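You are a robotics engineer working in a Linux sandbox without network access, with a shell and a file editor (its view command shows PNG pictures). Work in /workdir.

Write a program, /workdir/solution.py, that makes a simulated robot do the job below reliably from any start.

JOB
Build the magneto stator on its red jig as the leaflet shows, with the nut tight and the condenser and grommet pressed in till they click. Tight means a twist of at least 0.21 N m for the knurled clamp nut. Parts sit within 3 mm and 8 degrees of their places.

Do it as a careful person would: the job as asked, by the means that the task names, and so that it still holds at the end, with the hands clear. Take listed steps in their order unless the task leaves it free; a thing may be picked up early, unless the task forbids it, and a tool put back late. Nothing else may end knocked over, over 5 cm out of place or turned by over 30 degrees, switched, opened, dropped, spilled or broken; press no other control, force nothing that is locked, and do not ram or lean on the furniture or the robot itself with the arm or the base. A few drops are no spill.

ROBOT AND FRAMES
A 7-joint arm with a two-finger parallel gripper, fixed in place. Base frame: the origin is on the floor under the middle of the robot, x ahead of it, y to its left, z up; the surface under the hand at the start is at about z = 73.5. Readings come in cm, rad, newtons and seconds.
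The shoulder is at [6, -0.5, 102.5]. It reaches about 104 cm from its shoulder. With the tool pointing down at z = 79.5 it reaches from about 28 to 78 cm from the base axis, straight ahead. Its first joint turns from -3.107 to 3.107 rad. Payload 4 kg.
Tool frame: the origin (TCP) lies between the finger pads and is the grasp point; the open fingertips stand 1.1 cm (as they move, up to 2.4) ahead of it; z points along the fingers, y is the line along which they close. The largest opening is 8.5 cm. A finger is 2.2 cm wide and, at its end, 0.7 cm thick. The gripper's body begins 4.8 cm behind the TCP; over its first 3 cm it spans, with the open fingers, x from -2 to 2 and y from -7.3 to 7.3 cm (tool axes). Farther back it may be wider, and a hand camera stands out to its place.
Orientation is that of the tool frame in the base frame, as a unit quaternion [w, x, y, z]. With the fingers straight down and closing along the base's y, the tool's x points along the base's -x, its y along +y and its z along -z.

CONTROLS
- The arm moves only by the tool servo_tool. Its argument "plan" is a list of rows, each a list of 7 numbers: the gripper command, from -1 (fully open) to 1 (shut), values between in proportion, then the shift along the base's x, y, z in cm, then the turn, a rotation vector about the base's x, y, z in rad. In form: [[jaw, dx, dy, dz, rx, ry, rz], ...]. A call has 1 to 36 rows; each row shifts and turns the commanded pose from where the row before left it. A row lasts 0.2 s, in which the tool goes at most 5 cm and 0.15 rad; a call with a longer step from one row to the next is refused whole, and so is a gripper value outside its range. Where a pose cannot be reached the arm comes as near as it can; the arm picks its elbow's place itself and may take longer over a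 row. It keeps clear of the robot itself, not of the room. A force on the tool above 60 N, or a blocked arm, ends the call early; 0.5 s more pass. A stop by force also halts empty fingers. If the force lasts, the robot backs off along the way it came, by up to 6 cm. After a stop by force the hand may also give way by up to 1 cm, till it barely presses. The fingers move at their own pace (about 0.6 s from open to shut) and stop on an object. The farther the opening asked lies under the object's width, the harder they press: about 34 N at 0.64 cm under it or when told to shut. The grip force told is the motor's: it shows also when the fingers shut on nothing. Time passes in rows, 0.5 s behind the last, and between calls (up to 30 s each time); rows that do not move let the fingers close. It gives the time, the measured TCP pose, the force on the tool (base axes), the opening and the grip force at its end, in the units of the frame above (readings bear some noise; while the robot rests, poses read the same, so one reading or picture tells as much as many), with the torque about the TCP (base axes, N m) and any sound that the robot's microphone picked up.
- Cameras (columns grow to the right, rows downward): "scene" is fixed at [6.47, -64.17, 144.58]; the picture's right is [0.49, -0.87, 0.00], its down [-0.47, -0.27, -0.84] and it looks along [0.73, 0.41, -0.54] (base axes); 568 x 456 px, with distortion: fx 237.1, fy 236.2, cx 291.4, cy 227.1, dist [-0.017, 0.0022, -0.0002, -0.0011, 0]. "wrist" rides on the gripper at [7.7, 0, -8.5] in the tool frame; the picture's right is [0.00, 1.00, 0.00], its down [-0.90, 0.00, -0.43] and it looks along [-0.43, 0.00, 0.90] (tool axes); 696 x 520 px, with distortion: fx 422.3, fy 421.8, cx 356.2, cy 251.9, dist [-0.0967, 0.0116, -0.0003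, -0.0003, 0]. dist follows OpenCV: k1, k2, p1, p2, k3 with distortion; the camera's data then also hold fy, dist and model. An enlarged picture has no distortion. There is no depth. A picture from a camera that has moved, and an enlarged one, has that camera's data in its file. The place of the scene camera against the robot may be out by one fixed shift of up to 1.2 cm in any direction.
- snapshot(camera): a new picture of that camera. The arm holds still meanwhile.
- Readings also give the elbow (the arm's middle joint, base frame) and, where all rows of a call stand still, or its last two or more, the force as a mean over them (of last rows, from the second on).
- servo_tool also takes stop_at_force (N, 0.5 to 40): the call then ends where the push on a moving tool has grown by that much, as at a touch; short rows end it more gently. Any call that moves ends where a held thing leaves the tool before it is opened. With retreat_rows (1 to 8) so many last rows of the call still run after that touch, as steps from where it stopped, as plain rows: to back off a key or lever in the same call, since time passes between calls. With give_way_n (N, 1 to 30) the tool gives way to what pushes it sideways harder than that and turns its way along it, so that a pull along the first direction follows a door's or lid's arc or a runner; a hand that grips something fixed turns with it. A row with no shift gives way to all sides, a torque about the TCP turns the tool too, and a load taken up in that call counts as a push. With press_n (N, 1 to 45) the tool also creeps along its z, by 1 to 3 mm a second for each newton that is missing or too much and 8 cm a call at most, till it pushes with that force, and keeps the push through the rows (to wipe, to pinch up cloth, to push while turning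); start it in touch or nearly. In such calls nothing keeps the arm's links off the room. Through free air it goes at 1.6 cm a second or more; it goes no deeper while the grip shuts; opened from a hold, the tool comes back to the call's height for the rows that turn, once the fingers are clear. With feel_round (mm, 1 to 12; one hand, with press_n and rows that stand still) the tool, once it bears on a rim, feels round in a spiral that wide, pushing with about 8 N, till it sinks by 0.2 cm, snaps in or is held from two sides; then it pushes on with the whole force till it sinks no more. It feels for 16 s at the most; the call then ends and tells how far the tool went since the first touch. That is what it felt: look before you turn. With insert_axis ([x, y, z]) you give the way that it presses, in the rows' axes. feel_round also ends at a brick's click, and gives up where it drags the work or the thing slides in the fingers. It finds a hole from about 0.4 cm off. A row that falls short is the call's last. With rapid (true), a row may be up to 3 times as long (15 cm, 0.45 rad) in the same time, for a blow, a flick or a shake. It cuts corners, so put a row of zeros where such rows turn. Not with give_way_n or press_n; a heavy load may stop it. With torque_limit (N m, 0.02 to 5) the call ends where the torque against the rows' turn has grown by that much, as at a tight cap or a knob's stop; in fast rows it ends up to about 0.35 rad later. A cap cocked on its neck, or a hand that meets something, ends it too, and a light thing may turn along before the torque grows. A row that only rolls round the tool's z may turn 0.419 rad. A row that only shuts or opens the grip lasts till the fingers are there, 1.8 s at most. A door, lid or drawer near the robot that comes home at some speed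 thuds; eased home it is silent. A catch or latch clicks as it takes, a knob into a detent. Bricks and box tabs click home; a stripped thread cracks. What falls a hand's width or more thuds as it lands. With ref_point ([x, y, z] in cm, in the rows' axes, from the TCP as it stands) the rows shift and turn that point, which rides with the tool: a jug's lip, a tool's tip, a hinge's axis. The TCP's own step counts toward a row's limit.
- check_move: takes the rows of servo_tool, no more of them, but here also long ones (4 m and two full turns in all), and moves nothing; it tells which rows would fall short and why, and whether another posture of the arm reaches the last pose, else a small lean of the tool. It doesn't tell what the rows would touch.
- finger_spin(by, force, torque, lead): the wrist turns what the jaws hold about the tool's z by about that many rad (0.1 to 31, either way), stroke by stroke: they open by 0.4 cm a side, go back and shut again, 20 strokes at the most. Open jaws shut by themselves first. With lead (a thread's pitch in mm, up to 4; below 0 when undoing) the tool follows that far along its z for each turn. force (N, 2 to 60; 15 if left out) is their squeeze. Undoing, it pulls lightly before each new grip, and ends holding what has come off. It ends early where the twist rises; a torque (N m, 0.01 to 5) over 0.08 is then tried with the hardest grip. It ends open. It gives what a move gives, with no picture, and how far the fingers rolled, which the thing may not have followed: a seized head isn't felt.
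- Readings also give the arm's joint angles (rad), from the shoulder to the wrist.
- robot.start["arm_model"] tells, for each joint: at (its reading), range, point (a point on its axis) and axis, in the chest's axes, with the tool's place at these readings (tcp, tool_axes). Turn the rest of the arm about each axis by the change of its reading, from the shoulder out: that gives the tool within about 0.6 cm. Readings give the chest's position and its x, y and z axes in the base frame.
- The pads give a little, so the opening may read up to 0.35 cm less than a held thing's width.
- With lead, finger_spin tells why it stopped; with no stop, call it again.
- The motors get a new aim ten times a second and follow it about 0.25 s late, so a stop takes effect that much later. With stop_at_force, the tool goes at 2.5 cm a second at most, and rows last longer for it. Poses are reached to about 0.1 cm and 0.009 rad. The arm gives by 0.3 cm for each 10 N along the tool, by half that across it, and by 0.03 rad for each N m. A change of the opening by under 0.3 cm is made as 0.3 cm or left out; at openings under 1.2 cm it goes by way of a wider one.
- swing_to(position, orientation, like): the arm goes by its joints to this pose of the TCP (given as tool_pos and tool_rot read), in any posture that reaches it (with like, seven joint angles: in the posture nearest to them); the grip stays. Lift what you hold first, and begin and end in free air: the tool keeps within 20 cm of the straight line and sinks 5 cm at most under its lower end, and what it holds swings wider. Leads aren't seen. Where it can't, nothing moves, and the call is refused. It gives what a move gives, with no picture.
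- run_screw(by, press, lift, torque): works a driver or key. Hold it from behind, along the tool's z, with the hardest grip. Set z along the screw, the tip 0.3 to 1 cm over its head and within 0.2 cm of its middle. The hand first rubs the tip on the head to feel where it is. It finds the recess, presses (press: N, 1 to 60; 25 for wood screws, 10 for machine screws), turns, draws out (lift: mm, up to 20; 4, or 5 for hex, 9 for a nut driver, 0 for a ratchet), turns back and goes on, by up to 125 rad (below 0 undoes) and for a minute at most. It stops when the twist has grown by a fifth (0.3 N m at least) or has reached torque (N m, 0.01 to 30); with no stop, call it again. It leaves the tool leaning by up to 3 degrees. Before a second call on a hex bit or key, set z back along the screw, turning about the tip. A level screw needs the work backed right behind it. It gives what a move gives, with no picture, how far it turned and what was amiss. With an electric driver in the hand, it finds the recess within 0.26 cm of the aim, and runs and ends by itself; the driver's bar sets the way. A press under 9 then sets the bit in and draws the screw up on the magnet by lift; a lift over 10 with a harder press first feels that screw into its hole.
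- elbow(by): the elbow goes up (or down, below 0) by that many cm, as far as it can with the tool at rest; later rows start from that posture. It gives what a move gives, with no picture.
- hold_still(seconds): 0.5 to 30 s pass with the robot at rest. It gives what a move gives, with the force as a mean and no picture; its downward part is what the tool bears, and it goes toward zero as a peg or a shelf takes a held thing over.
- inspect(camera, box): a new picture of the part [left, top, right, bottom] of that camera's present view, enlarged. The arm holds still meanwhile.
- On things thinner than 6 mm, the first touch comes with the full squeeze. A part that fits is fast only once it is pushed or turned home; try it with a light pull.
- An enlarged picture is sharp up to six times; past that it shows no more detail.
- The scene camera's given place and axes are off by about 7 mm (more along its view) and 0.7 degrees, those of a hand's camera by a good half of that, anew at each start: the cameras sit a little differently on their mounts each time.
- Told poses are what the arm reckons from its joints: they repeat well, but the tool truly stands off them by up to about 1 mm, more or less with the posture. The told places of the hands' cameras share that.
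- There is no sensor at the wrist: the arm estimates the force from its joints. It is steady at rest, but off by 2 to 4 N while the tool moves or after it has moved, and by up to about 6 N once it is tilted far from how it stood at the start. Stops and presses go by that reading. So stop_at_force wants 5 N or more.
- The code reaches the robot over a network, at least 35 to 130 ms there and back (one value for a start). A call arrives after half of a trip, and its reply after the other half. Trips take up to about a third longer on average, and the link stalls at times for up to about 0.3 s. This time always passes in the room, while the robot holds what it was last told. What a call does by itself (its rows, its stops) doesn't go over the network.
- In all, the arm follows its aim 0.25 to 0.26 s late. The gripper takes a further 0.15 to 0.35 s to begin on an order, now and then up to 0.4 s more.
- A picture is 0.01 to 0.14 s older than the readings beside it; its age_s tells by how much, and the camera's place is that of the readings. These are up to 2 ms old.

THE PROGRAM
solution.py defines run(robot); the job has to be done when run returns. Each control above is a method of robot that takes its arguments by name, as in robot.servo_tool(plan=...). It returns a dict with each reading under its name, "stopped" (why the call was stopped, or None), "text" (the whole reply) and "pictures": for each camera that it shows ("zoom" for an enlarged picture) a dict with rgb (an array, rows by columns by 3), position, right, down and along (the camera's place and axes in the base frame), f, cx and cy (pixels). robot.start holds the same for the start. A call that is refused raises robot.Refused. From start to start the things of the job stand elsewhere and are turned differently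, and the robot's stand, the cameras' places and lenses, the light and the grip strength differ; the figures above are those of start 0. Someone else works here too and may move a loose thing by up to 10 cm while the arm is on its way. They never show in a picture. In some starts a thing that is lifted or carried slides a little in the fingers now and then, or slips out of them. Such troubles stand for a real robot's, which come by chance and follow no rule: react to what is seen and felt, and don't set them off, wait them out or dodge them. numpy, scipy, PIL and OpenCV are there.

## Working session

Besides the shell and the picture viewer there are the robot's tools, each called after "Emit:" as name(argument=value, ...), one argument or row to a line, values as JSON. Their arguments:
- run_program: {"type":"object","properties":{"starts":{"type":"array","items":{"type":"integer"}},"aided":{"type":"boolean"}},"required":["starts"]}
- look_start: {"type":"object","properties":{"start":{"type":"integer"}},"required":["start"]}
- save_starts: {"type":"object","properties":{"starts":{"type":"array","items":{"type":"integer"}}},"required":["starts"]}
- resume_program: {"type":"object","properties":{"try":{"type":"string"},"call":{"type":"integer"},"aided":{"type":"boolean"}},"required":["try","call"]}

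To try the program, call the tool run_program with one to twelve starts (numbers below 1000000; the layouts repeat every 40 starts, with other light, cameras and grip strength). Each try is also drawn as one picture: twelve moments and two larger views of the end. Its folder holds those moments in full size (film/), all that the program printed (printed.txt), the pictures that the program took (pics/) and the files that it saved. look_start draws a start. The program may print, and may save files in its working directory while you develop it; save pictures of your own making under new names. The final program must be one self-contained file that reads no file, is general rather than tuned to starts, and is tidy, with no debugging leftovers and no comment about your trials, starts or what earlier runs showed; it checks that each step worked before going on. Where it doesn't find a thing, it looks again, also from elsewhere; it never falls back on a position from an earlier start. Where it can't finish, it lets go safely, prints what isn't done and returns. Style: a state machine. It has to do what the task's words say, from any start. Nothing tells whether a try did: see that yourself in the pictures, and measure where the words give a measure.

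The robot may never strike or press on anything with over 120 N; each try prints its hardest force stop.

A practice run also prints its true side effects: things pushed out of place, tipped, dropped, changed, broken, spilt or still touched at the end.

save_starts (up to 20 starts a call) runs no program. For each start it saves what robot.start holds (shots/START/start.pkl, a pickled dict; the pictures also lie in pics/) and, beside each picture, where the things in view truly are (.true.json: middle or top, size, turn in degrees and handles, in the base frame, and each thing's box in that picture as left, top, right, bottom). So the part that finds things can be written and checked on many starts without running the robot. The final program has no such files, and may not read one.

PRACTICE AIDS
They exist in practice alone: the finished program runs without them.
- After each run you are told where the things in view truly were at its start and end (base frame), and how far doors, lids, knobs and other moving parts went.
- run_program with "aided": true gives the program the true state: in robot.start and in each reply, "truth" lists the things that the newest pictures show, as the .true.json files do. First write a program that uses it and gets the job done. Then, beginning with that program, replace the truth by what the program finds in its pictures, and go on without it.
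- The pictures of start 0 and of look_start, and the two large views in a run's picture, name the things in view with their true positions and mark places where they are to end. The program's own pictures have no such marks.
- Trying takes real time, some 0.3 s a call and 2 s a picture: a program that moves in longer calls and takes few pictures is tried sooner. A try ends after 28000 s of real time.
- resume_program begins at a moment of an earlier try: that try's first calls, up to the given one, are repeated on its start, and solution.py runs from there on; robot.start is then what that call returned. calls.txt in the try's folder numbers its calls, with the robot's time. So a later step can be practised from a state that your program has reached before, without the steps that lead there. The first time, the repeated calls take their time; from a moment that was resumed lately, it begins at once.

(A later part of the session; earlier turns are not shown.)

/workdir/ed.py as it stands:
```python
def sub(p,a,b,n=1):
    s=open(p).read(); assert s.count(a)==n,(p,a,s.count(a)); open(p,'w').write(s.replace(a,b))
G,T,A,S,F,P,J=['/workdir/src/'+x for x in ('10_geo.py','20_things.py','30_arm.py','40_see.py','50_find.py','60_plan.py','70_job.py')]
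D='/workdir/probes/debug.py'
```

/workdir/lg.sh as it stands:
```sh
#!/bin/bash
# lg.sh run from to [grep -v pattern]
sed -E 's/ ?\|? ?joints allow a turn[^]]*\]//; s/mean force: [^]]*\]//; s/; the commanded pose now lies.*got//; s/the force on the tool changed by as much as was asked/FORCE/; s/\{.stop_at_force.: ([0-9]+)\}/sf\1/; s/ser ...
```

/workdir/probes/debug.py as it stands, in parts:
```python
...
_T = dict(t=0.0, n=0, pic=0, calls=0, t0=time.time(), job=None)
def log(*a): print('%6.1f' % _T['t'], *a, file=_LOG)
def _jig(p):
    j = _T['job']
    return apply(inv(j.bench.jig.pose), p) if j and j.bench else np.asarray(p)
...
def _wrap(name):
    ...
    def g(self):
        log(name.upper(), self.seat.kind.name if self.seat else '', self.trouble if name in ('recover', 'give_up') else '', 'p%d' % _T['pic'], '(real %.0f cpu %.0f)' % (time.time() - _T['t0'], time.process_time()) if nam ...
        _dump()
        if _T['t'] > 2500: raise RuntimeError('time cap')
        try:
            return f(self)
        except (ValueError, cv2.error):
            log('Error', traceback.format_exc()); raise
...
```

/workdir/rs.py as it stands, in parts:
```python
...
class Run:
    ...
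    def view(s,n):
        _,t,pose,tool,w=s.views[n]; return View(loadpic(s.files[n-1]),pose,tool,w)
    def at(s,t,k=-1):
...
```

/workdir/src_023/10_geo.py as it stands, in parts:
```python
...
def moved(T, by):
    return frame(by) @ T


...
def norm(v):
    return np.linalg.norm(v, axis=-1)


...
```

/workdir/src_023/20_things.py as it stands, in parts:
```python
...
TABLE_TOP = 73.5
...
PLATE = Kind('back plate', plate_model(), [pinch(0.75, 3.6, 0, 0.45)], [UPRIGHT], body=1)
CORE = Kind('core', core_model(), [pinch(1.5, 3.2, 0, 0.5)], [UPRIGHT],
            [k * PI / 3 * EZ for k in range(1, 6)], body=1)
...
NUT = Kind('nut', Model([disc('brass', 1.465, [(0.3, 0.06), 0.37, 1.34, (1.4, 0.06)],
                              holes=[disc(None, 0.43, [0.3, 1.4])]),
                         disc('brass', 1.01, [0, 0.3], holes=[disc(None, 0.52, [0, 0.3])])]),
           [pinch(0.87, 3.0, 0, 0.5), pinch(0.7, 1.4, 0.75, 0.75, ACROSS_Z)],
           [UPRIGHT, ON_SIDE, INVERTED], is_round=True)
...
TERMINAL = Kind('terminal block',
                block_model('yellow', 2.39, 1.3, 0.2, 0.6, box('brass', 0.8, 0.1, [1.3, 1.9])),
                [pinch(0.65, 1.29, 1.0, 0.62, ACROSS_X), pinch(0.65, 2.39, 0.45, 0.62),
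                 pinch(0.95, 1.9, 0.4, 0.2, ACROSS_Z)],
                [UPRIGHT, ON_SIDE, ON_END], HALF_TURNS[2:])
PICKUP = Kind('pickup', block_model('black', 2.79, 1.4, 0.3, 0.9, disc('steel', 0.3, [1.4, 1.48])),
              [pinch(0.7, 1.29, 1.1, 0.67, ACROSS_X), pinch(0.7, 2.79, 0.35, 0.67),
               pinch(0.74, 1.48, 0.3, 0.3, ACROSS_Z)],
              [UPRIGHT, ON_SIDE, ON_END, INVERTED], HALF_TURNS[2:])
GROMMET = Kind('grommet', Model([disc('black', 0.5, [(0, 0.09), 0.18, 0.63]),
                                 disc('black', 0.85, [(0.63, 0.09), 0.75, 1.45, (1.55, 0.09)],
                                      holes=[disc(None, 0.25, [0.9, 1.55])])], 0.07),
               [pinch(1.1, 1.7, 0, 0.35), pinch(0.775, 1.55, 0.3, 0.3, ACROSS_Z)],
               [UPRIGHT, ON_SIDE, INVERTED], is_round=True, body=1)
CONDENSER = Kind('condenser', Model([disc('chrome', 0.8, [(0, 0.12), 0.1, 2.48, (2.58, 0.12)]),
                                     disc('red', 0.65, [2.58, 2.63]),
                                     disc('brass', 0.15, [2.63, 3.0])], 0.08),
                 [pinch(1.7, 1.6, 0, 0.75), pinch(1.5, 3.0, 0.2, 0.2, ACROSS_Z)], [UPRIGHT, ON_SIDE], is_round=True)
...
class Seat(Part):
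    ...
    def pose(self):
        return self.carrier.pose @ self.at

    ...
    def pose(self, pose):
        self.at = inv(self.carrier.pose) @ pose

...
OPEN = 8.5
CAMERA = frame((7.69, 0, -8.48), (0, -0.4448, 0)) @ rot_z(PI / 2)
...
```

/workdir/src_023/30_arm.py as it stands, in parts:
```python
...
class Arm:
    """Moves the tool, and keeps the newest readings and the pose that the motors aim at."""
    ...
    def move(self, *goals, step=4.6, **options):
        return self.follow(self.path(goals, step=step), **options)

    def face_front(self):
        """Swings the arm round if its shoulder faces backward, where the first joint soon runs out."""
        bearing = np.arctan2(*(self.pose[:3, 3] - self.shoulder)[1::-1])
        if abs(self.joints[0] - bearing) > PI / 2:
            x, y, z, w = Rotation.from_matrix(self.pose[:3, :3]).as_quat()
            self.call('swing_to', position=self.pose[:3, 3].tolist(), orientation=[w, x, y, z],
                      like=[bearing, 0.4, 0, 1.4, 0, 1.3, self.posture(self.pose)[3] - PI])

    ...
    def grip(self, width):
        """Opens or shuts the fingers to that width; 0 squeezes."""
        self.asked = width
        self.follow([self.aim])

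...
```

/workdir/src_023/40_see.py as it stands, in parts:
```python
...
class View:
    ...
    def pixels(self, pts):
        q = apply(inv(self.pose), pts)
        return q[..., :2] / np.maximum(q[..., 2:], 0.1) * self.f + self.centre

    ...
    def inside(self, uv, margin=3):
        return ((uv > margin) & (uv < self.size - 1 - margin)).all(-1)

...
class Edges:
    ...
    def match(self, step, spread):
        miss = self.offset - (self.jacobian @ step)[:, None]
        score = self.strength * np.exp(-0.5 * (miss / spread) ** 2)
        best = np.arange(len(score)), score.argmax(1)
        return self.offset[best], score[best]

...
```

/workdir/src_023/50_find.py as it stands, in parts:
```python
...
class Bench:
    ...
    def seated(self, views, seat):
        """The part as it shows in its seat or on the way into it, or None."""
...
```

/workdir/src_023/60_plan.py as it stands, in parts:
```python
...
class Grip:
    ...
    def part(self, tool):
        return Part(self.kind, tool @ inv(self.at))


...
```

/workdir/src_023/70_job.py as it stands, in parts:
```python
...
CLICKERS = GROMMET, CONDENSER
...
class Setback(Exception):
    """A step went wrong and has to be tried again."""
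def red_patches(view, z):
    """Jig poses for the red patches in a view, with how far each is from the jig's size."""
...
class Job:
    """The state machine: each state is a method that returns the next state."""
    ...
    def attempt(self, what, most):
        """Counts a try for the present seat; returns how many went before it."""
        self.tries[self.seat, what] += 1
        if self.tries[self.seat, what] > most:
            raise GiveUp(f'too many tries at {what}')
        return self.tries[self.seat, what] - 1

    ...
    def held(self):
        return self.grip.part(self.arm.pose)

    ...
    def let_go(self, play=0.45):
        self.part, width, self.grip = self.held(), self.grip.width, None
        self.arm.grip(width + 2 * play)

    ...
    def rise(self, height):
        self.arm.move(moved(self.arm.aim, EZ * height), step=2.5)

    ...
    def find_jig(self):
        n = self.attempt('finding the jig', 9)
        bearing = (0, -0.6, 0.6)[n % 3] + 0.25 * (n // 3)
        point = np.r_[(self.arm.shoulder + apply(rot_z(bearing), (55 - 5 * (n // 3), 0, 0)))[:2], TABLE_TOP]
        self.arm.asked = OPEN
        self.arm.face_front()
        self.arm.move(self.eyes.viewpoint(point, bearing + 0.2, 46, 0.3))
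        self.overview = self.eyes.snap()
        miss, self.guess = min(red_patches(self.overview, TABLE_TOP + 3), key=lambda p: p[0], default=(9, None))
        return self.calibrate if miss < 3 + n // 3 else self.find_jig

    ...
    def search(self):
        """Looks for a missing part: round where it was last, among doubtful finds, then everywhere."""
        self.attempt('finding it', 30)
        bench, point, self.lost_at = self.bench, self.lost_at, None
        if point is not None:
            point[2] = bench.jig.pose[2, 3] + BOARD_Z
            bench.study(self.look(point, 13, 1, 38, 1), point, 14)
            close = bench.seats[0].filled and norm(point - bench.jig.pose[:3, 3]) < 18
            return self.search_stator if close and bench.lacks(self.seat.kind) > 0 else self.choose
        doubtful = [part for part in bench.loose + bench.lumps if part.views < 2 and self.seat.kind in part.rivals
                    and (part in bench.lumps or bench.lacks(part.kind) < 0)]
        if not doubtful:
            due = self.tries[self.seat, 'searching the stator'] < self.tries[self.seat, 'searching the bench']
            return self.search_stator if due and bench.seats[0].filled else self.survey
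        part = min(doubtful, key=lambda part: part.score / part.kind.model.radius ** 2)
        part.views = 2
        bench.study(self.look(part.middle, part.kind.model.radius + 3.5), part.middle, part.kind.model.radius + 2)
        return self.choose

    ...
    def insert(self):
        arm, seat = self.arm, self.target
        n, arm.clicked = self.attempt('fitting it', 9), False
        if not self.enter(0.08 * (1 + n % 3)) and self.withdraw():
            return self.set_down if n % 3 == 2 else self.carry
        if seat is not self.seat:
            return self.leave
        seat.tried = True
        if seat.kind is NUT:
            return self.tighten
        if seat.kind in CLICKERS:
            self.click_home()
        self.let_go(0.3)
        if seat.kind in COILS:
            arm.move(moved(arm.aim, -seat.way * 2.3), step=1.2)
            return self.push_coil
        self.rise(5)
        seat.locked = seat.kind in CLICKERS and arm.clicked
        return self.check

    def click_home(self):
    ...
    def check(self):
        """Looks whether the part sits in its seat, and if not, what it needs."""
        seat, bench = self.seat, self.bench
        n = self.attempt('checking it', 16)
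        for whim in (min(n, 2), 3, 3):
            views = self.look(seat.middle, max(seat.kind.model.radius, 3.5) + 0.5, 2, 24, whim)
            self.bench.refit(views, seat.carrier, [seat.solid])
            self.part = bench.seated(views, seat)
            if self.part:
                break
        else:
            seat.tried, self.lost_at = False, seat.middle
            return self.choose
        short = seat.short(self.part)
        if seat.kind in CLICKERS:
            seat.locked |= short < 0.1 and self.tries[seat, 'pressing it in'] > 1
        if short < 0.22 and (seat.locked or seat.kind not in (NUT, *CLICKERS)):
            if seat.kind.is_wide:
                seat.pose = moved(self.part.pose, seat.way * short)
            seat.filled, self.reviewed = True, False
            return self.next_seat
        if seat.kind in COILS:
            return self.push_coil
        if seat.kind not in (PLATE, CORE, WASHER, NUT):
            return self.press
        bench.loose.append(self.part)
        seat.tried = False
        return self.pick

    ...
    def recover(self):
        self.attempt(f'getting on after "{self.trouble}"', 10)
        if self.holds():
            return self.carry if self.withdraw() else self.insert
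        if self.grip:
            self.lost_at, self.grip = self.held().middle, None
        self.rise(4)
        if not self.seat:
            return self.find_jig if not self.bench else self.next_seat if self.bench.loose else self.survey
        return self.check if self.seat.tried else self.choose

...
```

```bash
cd /workdir && python3 - <<'E'
from ed import *
sub(J,"""        self.arm.asked = OPEN
        self.arm.face_front()""","""        self.arm.asked, self.eyes.mount = OPEN, CAMERA
        self.arm.face_front()""")
sub(J,"""        miss, self.guess = min(red_patches(self.overview, TABLE_TOP + 3), key=lambda p: p[0], default=(9, None))
""","""        patches = [(miss, pose) for miss, pose in red_patches(self.overview, TABLE_TOP + 3)
                   if norm((pose[:3, 3] - self.arm.shoulder)[:2]) < 75]
        miss, self.guess = min(patches, key=lambda patch: patch[0], default=(9, None))
""")
sub(J,"""        self.let_go(0.3)
        if seat.kind in COILS:
            arm.move(moved(arm.aim, -seat.way * 2.3), step=1.2)
            return self.push_coil
        self.rise(5)
        seat.locked = seat.kind in CLICKERS and arm.clicked
        return self.check
""","""        self.let_go(0.3)
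        self.rise(4)
        seat.locked = seat.kind in CLICKERS and arm.clicked
        return self.push_coil if seat.kind in COILS else self.check
""")
sub(J,"""            seat.tried, self.lost_at = False, seat.middle
            return self.choose
        short = seat.short(self.part)
        if seat.kind in CLICKERS:
            seat.locked |= short < 0.1 and self.tries[seat, 'pressing it in'] > 1
        if short < 0.22 and (seat.locked or seat.kind not in (NUT, *CLICKERS)):
""","""            seat.tried, self.lost_at = False, seat.middle if seat.tried else None
            return self.choose
        short, pushes = seat.short(self.part), self.tries[seat, 'pressing it in']
        if seat.kind in CLICKERS:
            seat.locked |= short < 0.1 and pushes > 1
        if short < seat.kind.slack + 0.04 * pushes and (seat.locked or seat.kind not in (NUT, *CLICKERS)):
""")
E
grep -n "seated\|short" src/70_job.py | head -30; cat > q18.py <<'E'
# false positives of seated(): views of CHECK states, tested on seats that are still empty
from rs import *
import re
from collections import defaultdict
res=defaultdict(list)
for r in sys.argv[1:]:
    R=Run(r)
    L=[(float(m.group(1)),m.group(2),int(m.group(3))) for m in (re.match(r'\s*([\d.]+) (CHECK|NEXT_SEAT) .*?p(\d+)',l) for l in open(f'runs/{r}/log.txt')) if m]
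    for (t,n,p),(t2,n2,p2) in zip(L,L[1:]):
        if n=='CHECK' and n2=='NEXT_SEAT' and p2==p+2:
            B,arm,S=R.at(t2); views=[R.view(p+1),R.view(p+2)]
            todo=[s for s in B.seats if not s.filled]
            for s in todo[:1]+[s for s in todo[1:] if s.kind in (TERMINAL,PICKUP,GROMMET,CONDENSER)]:
                if all(v.inside(v.pixels(s.middle),60) for v in views):
                    P=B.seated(views,s); res[s.kind.name].append(P is not None)
                    if P is not None: print(r,t2,p,s.kind.name,'FALSE short %.2f'%s.short(P))
print({k:(sum(v),len(v)) for k,v in res.items()})
E
python3 q18.py 024_start21 024_start22 024_start23 024_start24 024_start25 024_start26 024_start27 024_start28 024_start30
```

```text
100:            if self.arm.creep(moved(self.arm.aim, -seat.way * (seat.run + 0.5 - seat.short(part))), 25, 0.3):
476:            self.part = bench.seated(views, seat)
482:        short, pushes = seat.short(self.part), self.tries[seat, 'pressing it in']
484:            seat.locked |= short < 0.1 and pushes > 1
485:        if short < seat.kind.slack + 0.04 * pushes and (seat.locked or seat.kind not in (NUT, *CLICKERS)):
487:                seat.pose = moved(self.part.pose, seat.way * short)
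507:                part = bench.seated(views, seat)
508:                seat.filled = bool(part) and seat.short(part) < 0.25
{'core': (0, 9), 'terminal block': (0, 61), 'pickup': (0, 26), 'grommet': (0, 52), 'condenser': (0, 40), 'washer': (0, 9), 'nut': (0, 9), 'blue coil': (0, 8), 'copper coil': (0, 8), 'peg': (0, 16)}
```

```bash
cd /workdir && python3 - <<'E'
from ed import *
sub(J,"""        if short < seat.kind.slack + 0.04 * pushes and (seat.locked or seat.kind not in (NUT, *CLICKERS)):
""","""        home = short < (0.36 if seat.kind.is_wide else 0.22 + 0.04 * pushes)
        if home and (seat.locked or seat.kind not in (NUT, *CLICKERS)):
""")
sub(J,"""            self.lost_at, self.grip = self.held().middle, None
        self.rise(4)
""","""            self.lost_at, self.grip = self.held().middle, None
            self.seat.tried |= norm((self.lost_at - self.seat.middle)[:2]) < 3
        self.rise(4)
""")
sub(J,"""        if not doubtful:
            due = self.tries[self.seat, 'searching the stator'] < self.tries[self.seat, 'searching the bench']
            return self.search_stator if due and bench.seats[0].filled else self.survey
""","""        if not doubtful:
            n = self.attempt('searching everywhere', 12)
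            return (self.survey, self.search_stator if bench.seats[0].filled else self.survey, self.check)[n % 3]
""")
sub(J,'''"""Looks for a missing part: round where it was last, among doubtful finds, then everywhere."""''',
 '''"""Looks for a missing part: round where it was last, among doubtful finds, then everywhere.

        Everywhere means in turn the bench, the stator and the part's own seat.
        """''')
E
sed -n 255,285p src/70_job.py; sed -n 470,500p src/70_job.py; ./lg.sh 024_start29 273 2600 | grep -v "#" | grep -v study | cut -c1-120 | awk '{printf "%s %s; ", $1,$2}' | cut -c1-1500; ./lg.sh 024_start29 273 2600 | grep -B3 "RECOVER" | cut -c1-330
```

```text
    def locate(self):
        """Takes a close look at the chosen part and at what lies round it."""
        n = self.attempt('looking at it', 60)
        kind, point, radius = self.part.kind, self.part.middle, self.part.kind.model.radius + 3
        views = self.look(point, radius + 0.5, 2, 22 + radius * 0.6, min(n / 4, 2))
        found = [part for part in self.bench.study(views, point, radius - 1) if part.kind is kind]
        if not found:
            self.lost_at = point
            return self.choose
        self.part = min(found, key=lambda part: norm(part.middle - point))
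        return self.pick if norm(self.part.middle - point) < 2 else self.locate

    def pick(self):
        self.attempt('picking it up', 24)
        arm, part = self.arm, self.part
        planner = self.planner(part)
        choice = planner.pick(part, self.seat if part.kind is self.seat.kind else None, self.shunned)
        choice = choice or planner.clutch(part, self.shunned)
        if not choice:
            return self.make_room
        grip, play = choice
        tool = part.pose @ grip.at
        up = -tool[:3, 2] if planner.relief.cellar else unit(EZ - tool[2, 1] * tool[:3, 1])
        self.shunned.append(tool)
        arm.asked = grip.width + 2 * play
        self.go(moved(tool, 3.2 * up))
        view = self.eyes.snap(part.middle, part.kind.model.radius + 0.8)
        held = trust(part.pose, frame(part.middle), (0.08, 0.08, 0.01), (0.004, 0.004, 0.04))
        fit = Fit([view], part.kind.model, part.pose, 0.3, self.bench.standing()[1:], held)
        if fit.seen > 3 * part.kind.model.radius:
            if fit.support < 0.5 or Part(part.kind, fit.pose).miss(part.pose)[0] > 0.35:
        return self.check

    def check(self):
        """Looks whether the part sits in its seat, and if not, what it needs."""
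        seat, bench = self.seat, self.bench
        n = self.attempt('checking it', 16)
        for whim in (min(n, 2), 3, 3):
            views = self.look(seat.middle, max(seat.kind.model.radius, 3.5) + 0.5, 2, 24, whim)
            self.bench.refit(views, seat.carrier, [seat.solid])
            self.part = bench.seated(views, seat)
            if self.part:
                break
        else:
            seat.tried, self.lost_at = False, seat.middle if seat.tried else None
            return self.choose
        short, pushes = seat.short(self.part), self.tries[seat, 'pressing it in']
        if seat.kind in CLICKERS:
            seat.locked |= short < 0.1 and pushes > 1
        home = short < (0.36 if seat.kind.is_wide else 0.22 + 0.04 * pushes)
        if home and (seat.locked or seat.kind not in (NUT, *CLICKERS)):
            if seat.kind.is_wide:
                seat.pose = moved(self.part.pose, seat.way * short)
            seat.filled, self.reviewed = True, False
            return self.next_seat
        if seat.kind in COILS:
            return self.push_coil
        if seat.kind not in (PLATE, CORE, WASHER, NUT):
            return self.press
        bench.loose.append(self.part)
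        seat.tried = False
        return self.pick
273.2 CHOOSE; 273.2 SEARCH; 275.9 SEARCH_STATOR; 302.8 CHOOSE; 302.8 SEARCH; 302.8 SURVEY; 337.0 CHOOSE; 337.0 SEARCH; 337.0 SURVEY; 385.8 CHOOSE; 385.8 SEARCH; 385.8 SEARCH_STATOR; 434.2 CHOOSE; 434.2 SEARCH; 434.2 SURVEY; 511.9 CHOOSE; 511.9 SEARCH; 536.4 CHOOSE; 536.4 SEARCH; 547.4 CHOOSE; 547.4 SEARCH; 580.8 RECOVER; 582.0 CHOOSE; 582.0 SEARCH; 582.0 SEARCH_STATOR; 610.6 CHOOSE; 610.6 SEARCH; 610.6 SURVEY; 689.1 CHOOSE; 689.1 SEARCH; 712.0 CHOOSE; 712.0 SEARCH; 720.1 CHOOSE; 720.1 SEARCH; 727.4 CHOOSE; 727.4 SEARCH; 734.6 RECOVER; 736.2 CHOOSE; 736.2 SEARCH; 741.9 CHOOSE; 741.9 SEARCH; 741.9 SEARCH_STATOR; 772.3 CHOOSE; 772.3 SEARCH; 772.3 SURVEY; 772.3 GIVE_UP; 
 547.4 SEARCH core p110 
 580.0 #274 30 [-44.11 -6.31 19.25] F [-0. 1. -1.] w 8.51 e130 q7 -1.0 out of reach, approached as far as the arm can: row 14 (row 14: the arm would meet the robot's body; short by 1.5 cm and 0.052 rad)
 580.8 #275 13 [-44.06 -6.32 19.27] F [-0. 1. -1.] w 8.51 e130 q7 -1.0 out of reach, approached as far as the arm can: row 1 (row 1: the arm would meet the robot's body; short by 1.6 cm and 0.07 rad)
 580.8 RECOVER core the arm did not arrive p110 
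--
 727.4 SEARCH core p146 
 733.8 #351 29 [-42.68 -7.36 17.97] F [-0. -0. -0.] w 8.51 e142 q7 1.9 out of reach, approached as far as the arm can: row 15 (row 15: the arm would meet the robot's body; short by 3.8 cm and 0.122 rad)
 734.6 #352 12 [-42.66 -7.38 17.98] F [ 0. 0. -0.] w 8.51 e142 q7 1.9 out of reach, approached as far as the arm can: row 1 (row 1: the arm would meet the robot's body; short by 1.9 cm and 0.052 rad)
 734.6 RECOVER core the arm did not arrive p146 
```

```bash
cd /workdir && cat mk.sh && cat >> probes/debug.py <<'E'
_DROPS = 0
_fol0 = Arm.follow
def _fol(self, poses, **o):
    import sys
    j = _T['job']
    if _DROPS and j and j.grip and j.target is j.seat and sys._getframe(2).f_code.co_name == 'carry':
        rng = _T.setdefault('rng', np.random.default_rng(_START))
        if 'drops' not in _T:
            S = j.bench.seats
            _T['drops'] = [S[k] for k in rng.choice(np.arange(2, len(S)), _DROPS, replace=False)]
        near = [k for k, T in enumerate(poses) if norm(_jig(j.grip.part(T).middle)[:2]) < 8]
        if j.seat in _T['drops'] and near:
            _T['drops'].remove(j.seat)
            _fol0(self, poses[:rng.choice(near) + 1])
            log('DROP', j.seat.kind.name, _jig(j.held().middle), 'p%d' % _T['pic'])
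            self.grip(j.grip.width + 1.2); self.grip(0)
            raise Setback('test drop')
    return _fol0(self, poses, **o)
Arm.follow = _fol
_att0 = Job.attempt
def _att(self, what, most):
    return _att0(self, what, min(most, 3) if _DROPS and what == 'searching everywhere' else most)
Job.attempt = _att
_gu0 = Job.give_up
def _gu(self):
    _gu0(self)
    if _DROPS and self.seat and self.seat.kind not in (PLATE, CORE) and _T['t'] < _CAP:
        self.bench.seats.remove(self.seat); self.grip = None
        return self.next_seat
Job.give_up = _gu
_CAP = 2500
E
sed -i "s/if _T\['t'\] > 2500/if _T['t'] > _CAP/" probes/debug.py && cat ev.sh
```

```text
#!/bin/bash
cd /workdir; cat src/*.py probes/debug.py > solution.py; [ -n "$1" ] && echo "$1" >> solution.py; python3 -m pyflakes solution.py 2>/dev/null; python3 -c "import ast;ast.parse(open('solution.py').read())"
#!/bin/bash
# ev.sh run... : compact state sequence per seat; only lines that differ from the plain sequence
for r in "$@"; do python3 - "$r" <<'P'
import sys,re
r=sys.argv[1]; cur=None; out=[]
ab={'CHOOSE':'c','LOCATE':'l','PICK':'p','CARRY':'y','ALIGN':'a','INSERT':'i','CHECK':'k','PUSH_COIL':'u','TIGHTEN':'t','PRESS':'P','SET_DOWN':'D','LEAVE':'v','REVIEW':'r','SEARCH':'S','SURVEY':'V','MAKE_ROOM':'M','NEXT_SEAT':'','FIND_JIG':'j','CALIBRATE':'b','FINISH':'f','NUDGE':'N'}
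for l in open(f'/workdir/runs/{r}/log.txt'):
    m=re.match(r'\s*([\d.]+) ([A-Z_]{4,}) (.*?)\s*p\d+',l)
    if m:
        t,s,k=m.groups()
        if s=='NEXT_SEAT' or cur is None: cur=[float(t),'','']; out.append(cur)
        if s in ab: cur[2]+=ab[s]; cur[1]=cur[1] or (k if s!='NEXT_SEAT' else '')
        else: cur[2]+='[%s %s]'%(s[:3],' '.join(k.split()[-3:]))
    elif 'since the first touch' in l and '#' in l: cur[2]+='~'
    elif 'heard' in l and '#' in l: cur[2]+='<%s>'%re.search(r'heard: ([\w ,]+)',l).group(1).strip()
    elif 'Error' in l: cur[2]+=l.strip()
plain=('clpyaik','clpyaiuk','clpyaitk','clpyai<snap>k','clpyai<click>k','r','f','jbV','')
print(r,'|',' | '.join('%.0f %s %s'%(t,k[:6],s) for t,k,s in out if s not in plain))
P
done
```

```bash
cd /workdir && sed -i "s/'NUDGE':'N'/'NUDGE':'N','SEARCH_STATOR':'T','DROP':' *'/" ev.sh && ./mk.sh "_DROPS=5; _CAP=4200"
```

```text
(no output)
```

Emit:
run_program(
  starts=[31,32,34,35,37,38,39,40],
)

```text
start 31: the simulator could not run this start; take another

start 32: the program ran to its end; ended at 1536 s after 841 calls; force stops 0; side effects: none; picture: runs/025_start32/film.png
truly, at the start (base frame, cm): stator back plate middle [65.0, 30.5, 75.1], turned -90.0 degrees; six pole core middle [42.5, 19.1, 75.1], turned -130.0 degrees; thick clamp washer middle [51.5, 34.5, 75.5], turned -90.0 degrees; green charge coil middle [53.2, -9.7, 75.6], turned -64.0 degrees; white locking peg middle [52.0, 16.3, 75.6], turned -80.0 degrees; copper lighting coil middle [67.3, 1.2, 75.6], turned 80.0 degrees; white locking peg middle [42.6, -3.4, 74.6], turned -113.0 degrees; copper lighting coil middle [72.7, -27.5, 74.6], turned -43.0 degrees; white locking peg middle [65.7, -4.4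, 75.6], turned -110.0 degrees; blue battery coil middle [55.1, -21.0, 75.6], turned 34.0 degrees; copper lighting coil middle [57.7, -15.8, 75.6], turned 94.0 degrees; copper lighting coil middle [59.4, -24.6, 75.6], turned -2.0 degrees; black pulse pickup middle [69.5, -4.5, 75.3], turned -90.0 degrees; yellow terminal block middle [66.7, -13.3, 75.4], turned -68.0 degrees; knurled clamp nut middle [59.8, -9.2, 75.2], turned 157.0 degrees; silver condenser middle [69.0, 13.9, 75.3], turned 165.0 degrees
truly, at the end (base frame, cm): stator back plate middle [58.0, 7.0, 78.3], turned -90.0 degrees; six pole core middle [58.0, 7.1, 79.9], turned -150.0 degrees; thick clamp washer middle [57.9, 7.1, 81.1], turned -121.0 degrees; green charge coil middle [57.9, 3.6, 79.4], turned -90.0 degrees; white locking peg middle [53.7, 9.5, 79.8], turned -85.0 degrees; copper lighting coil middle [60.9, 8.7, 79.4], turned 30.0 degrees; white locking peg middle [53.7, 4.6, 79.8], turned -52.0 degrees; copper lighting coil middle [60.9, 5.4, 79.4], turned -30.0 degrees; white locking peg middle [62.2, 9.5, 79.8], turned -65.0 degrees; blue battery coil middle [57.9, 10.5, 79.4], turned 90.0 degrees; white locking peg middle [58.0, 11.9, 79.8], turned 162.0 degrees; copper lighting coil middle [55.0, 8.8, 79.4], turned 150.0 degrees; white locking peg middle [58.0, 2.2, 79.8], turned 127.0 degrees; copper lighting coil middle [55.0, 5.4, 79.4], turned 30.0 degrees; white locking peg middle [62.2, 4.6, 79.8], turned 142.0 degrees; black pulse pickup middle [64.1, 7.0, 78.8], turned -89.0 degrees
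The stator is built.
filled 20 sim 1536 real 2726 cpu 180

start 34: the simulator could not run this start; take another

start 35: the program ran to its end; ended at 1818 s after 978 calls; force stops 0; side effects: none; picture: runs/025_start35/film.png
truly, at the start (base frame, cm): stator back plate middle [65.0, 30.5, 75.1], turned -90.0 degrees; six pole core middle [52.8, 21.0, 75.5], turned -90.0 degrees; thick clamp washer middle [51.5, 34.5, 75.5], turned -90.0 degrees; green charge coil middle [43.0, 18.0, 74.6], turned -83.0 degrees; white locking peg middle [43.6, 5.7, 74.6], turned 155.0 degrees; copper lighting coil middle [43.9, 10.0, 74.9], turned 94.0 degrees; white locking peg middle [44.1, -2.6, 74.6], turned -55.0 degrees; copper lighting coil middle [57.5, -26.8, 74.3], turned -80.0 degrees; white locking peg middle [47.4, 2.6, 75.6], turned 8.0 degrees; blue battery coil middle [47.1, -22.0, 75.6], turned 171.0 degrees; white locking peg middle [70.9, 4.2, 75.6], turned 46.0 degrees; copper lighting coil middle [69.4, 14.0, 75.6], turned -88.0 degrees; white locking peg middle [51.1, -16.2, 75.6], turned -156.0 degrees; copper lighting coil middle [55.6, -12.0, 75.6], turned -119.0 degrees; black pulse pickup middle [72.7, -2.2, 75.3], turned 77.0 degrees; yellow terminal block middle [71.2, 20.1, 75.4], turned 69.0 degrees
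truly, at the end (base frame, cm): stator back plate middle [58.0, 7.0, 78.3], turned -90.0 degrees; six pole core middle [58.0, 7.0, 79.9], turned -90.0 degrees; thick clamp washer middle [58.0, 7.0, 81.1], turned -117.0 degrees; green charge coil middle [58.0, 3.5, 79.4], turned -90.0 degrees; white locking peg middle [58.0, 11.9, 79.8], turned -94.0 degrees; copper lighting coil middle [61.0, 8.7, 79.4], turned 30.0 degrees; white locking peg middle [53.8, 9.4, 79.8], turned -30.0 degrees; copper lighting coil middle [55.1, 8.7, 79.4], turned -30.0 degrees; white locking peg middle [62.3, 9.4, 79.8], turned 33.0 degrees; blue battery coil middle [58.0, 10.4, 79.4], turned -90.0 degrees; white locking peg middle [62.3, 4.4, 79.8], turned -105.0 degrees; copper lighting coil middle [55.0, 5.3, 79.4], turned -150.0 degrees; white locking peg middle [53.7, 4.5, 79.8], turned 90.0 degrees; copper lighting coil middle [61.0, 5.2, 79.4], turned -30.0 degrees; white locking peg middle [58.0, 2.0, 79.8], turned -120.0 degrees; black pulse pickup middle [64.2, 7.0, 78.8], turned -90.0 degrees
The stator is built.
filled 20 sim 1818 real 3208 cpu 238

start 37: the simulator could not run this start; take another

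start 38: the simulator could not run this start; take another

start 39: the program ran to its end; ended at 1677 s after 891 calls; force stops 0; side effects: none; picture: runs/025_start39/film.png
truly, at the start (base frame, cm): stator back plate middle [65.0, 35.5, 75.1], turned -90.0 degrees; six pole core middle [52.8, 26.0, 75.5], turned -90.0 degrees; thick clamp washer middle [51.5, 39.5, 75.5], turned -90.0 degrees; green charge coil middle [41.7, -5.0, 74.6], turned -65.0 degrees; white locking peg middle [48.1, 17.1, 75.6], turned 116.0 degrees; copper lighting coil middle [49.3, -4.4, 75.6], turned -69.0 degrees; white locking peg middle [53.4, 1.8, 75.6], turned -7.0 degrees; copper lighting coil middle [68.6, -23.2, 74.3], turned 131.0 degrees; white locking peg middle [65.9, -3.1, 75.6], turned -143.0 degrees; blue battery coil middle [60.6, -21.7, 74.6], turned -28.0 degrees; copper lighting coil middle [57.0, -7.5, 75.6], turned -90.0 degrees; white locking peg middle [71.7, -15.5, 75.6], turned -137.0 degrees; copper lighting coil middle [44.6, -16.2, 74.6], turned 107.0 degrees; white locking peg middle [55.7, -17.8, 75.6], turned -105.0 degrees; black pulse pickup middle [75.5, 20.2, 74.1], turned 87.0 degrees; yellow terminal block middle [68.1, 5.7, 75.4], turned 115.0 degrees
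truly, at the end (base frame, cm): stator back plate middle [58.1, 12.0, 78.3], turned -90.0 degrees; six pole core middle [58.0, 12.0, 79.9], turned -90.0 degrees; thick clamp washer middle [58.1, 12.0, 81.1], turned -122.0 degrees; green charge coil middle [58.0, 8.5, 79.4], turned -90.0 degrees; white locking peg middle [53.8, 14.4, 79.8], turned -177.0 degrees; copper lighting coil middle [55.0, 13.6, 79.4], turned -30.0 degrees; white locking peg middle [62.3, 14.5, 79.8], turned 66.0 degrees; copper lighting coil middle [61.0, 13.6, 79.4], turned -150.0 degrees; white locking peg middle [58.0, 16.8, 79.8], turned 156.0 degrees; blue battery coil middle [58.0, 15.4, 79.4], turned 90.0 degrees; white locking peg middle [53.8, 9.4, 79.8], turned -119.0 degrees; copper lighting coil middle [55.1, 10.2, 79.4], turned 30.0 degrees; white locking peg middle [62.3, 9.5, 79.8], turned 11.0 degrees; copper lighting coil middle [61.0, 10.2, 79.4], turned 150.0 degrees; white locking peg middle [58.0, 7.0, 79.8], turned -21.0 degrees; black pulse pickup middle [64.2, 12.0, 78.8], turned -90.0 degrees
The stator is built.
filled 20 sim 1677 real 3093 cpu 233

start 40: the simulator could not run this start; take another
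```

```bash
cd /workdir; ls -d runs/025*; for r in 31 34 37 38 40; do ls runs/025_start$r 2>/dev/null | tr '\n' ' '; tail -2 runs/025_start$r/log.txt | cut -c1-200; done; ./ev.sh 025_start32 025_start35 025_start39; free -m; nproc; df -h /workdir | tail -1
```

```text
<any output was lost: the command ran, but nothing it printed to stdout or stderr could be saved (most likely the disk is full: No space left on device)>
```

```bash
cd /workdir && rm -rf runs/00[4-9]_* runs/01[0-4]_* 2>/dev/null; df -h /workdir /tmp | cat; du -sh runs shots v /tmp/bash_jobs* 2>/dev/null
```

```text
<any output was lost: the command ran, but nothing it printed to stdout or stderr could be saved (most likely the disk is full: No space left on device)>
```

```bash
df -h /workdir /tmp | cat; du -sh /workdir/runs /workdir/shots /workdir/v 2>/dev/null
```

```text
<any output was lost: the command ran, but nothing it printed to stdout or stderr could be saved (most likely the disk is full: No space left on device)>
```

```bash
cd /workdir && rm -rf runs/01[5-9]_* runs/02[0-3]_*/pics runs/02[0-3]_*/fit runs/02[0-3]_*/film; sync; sleep 2; df -h /workdir /tmp | cat
```

```text
<any output was lost: the command ran, but nothing it printed to stdout or stderr could be saved (most likely the disk is full: No space left on device)>
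```

```bash

```

```text
<any output was lost: the command ran, but nothing it printed to stdout or stderr could be saved (most likely the disk is full: No space left on device)>
```

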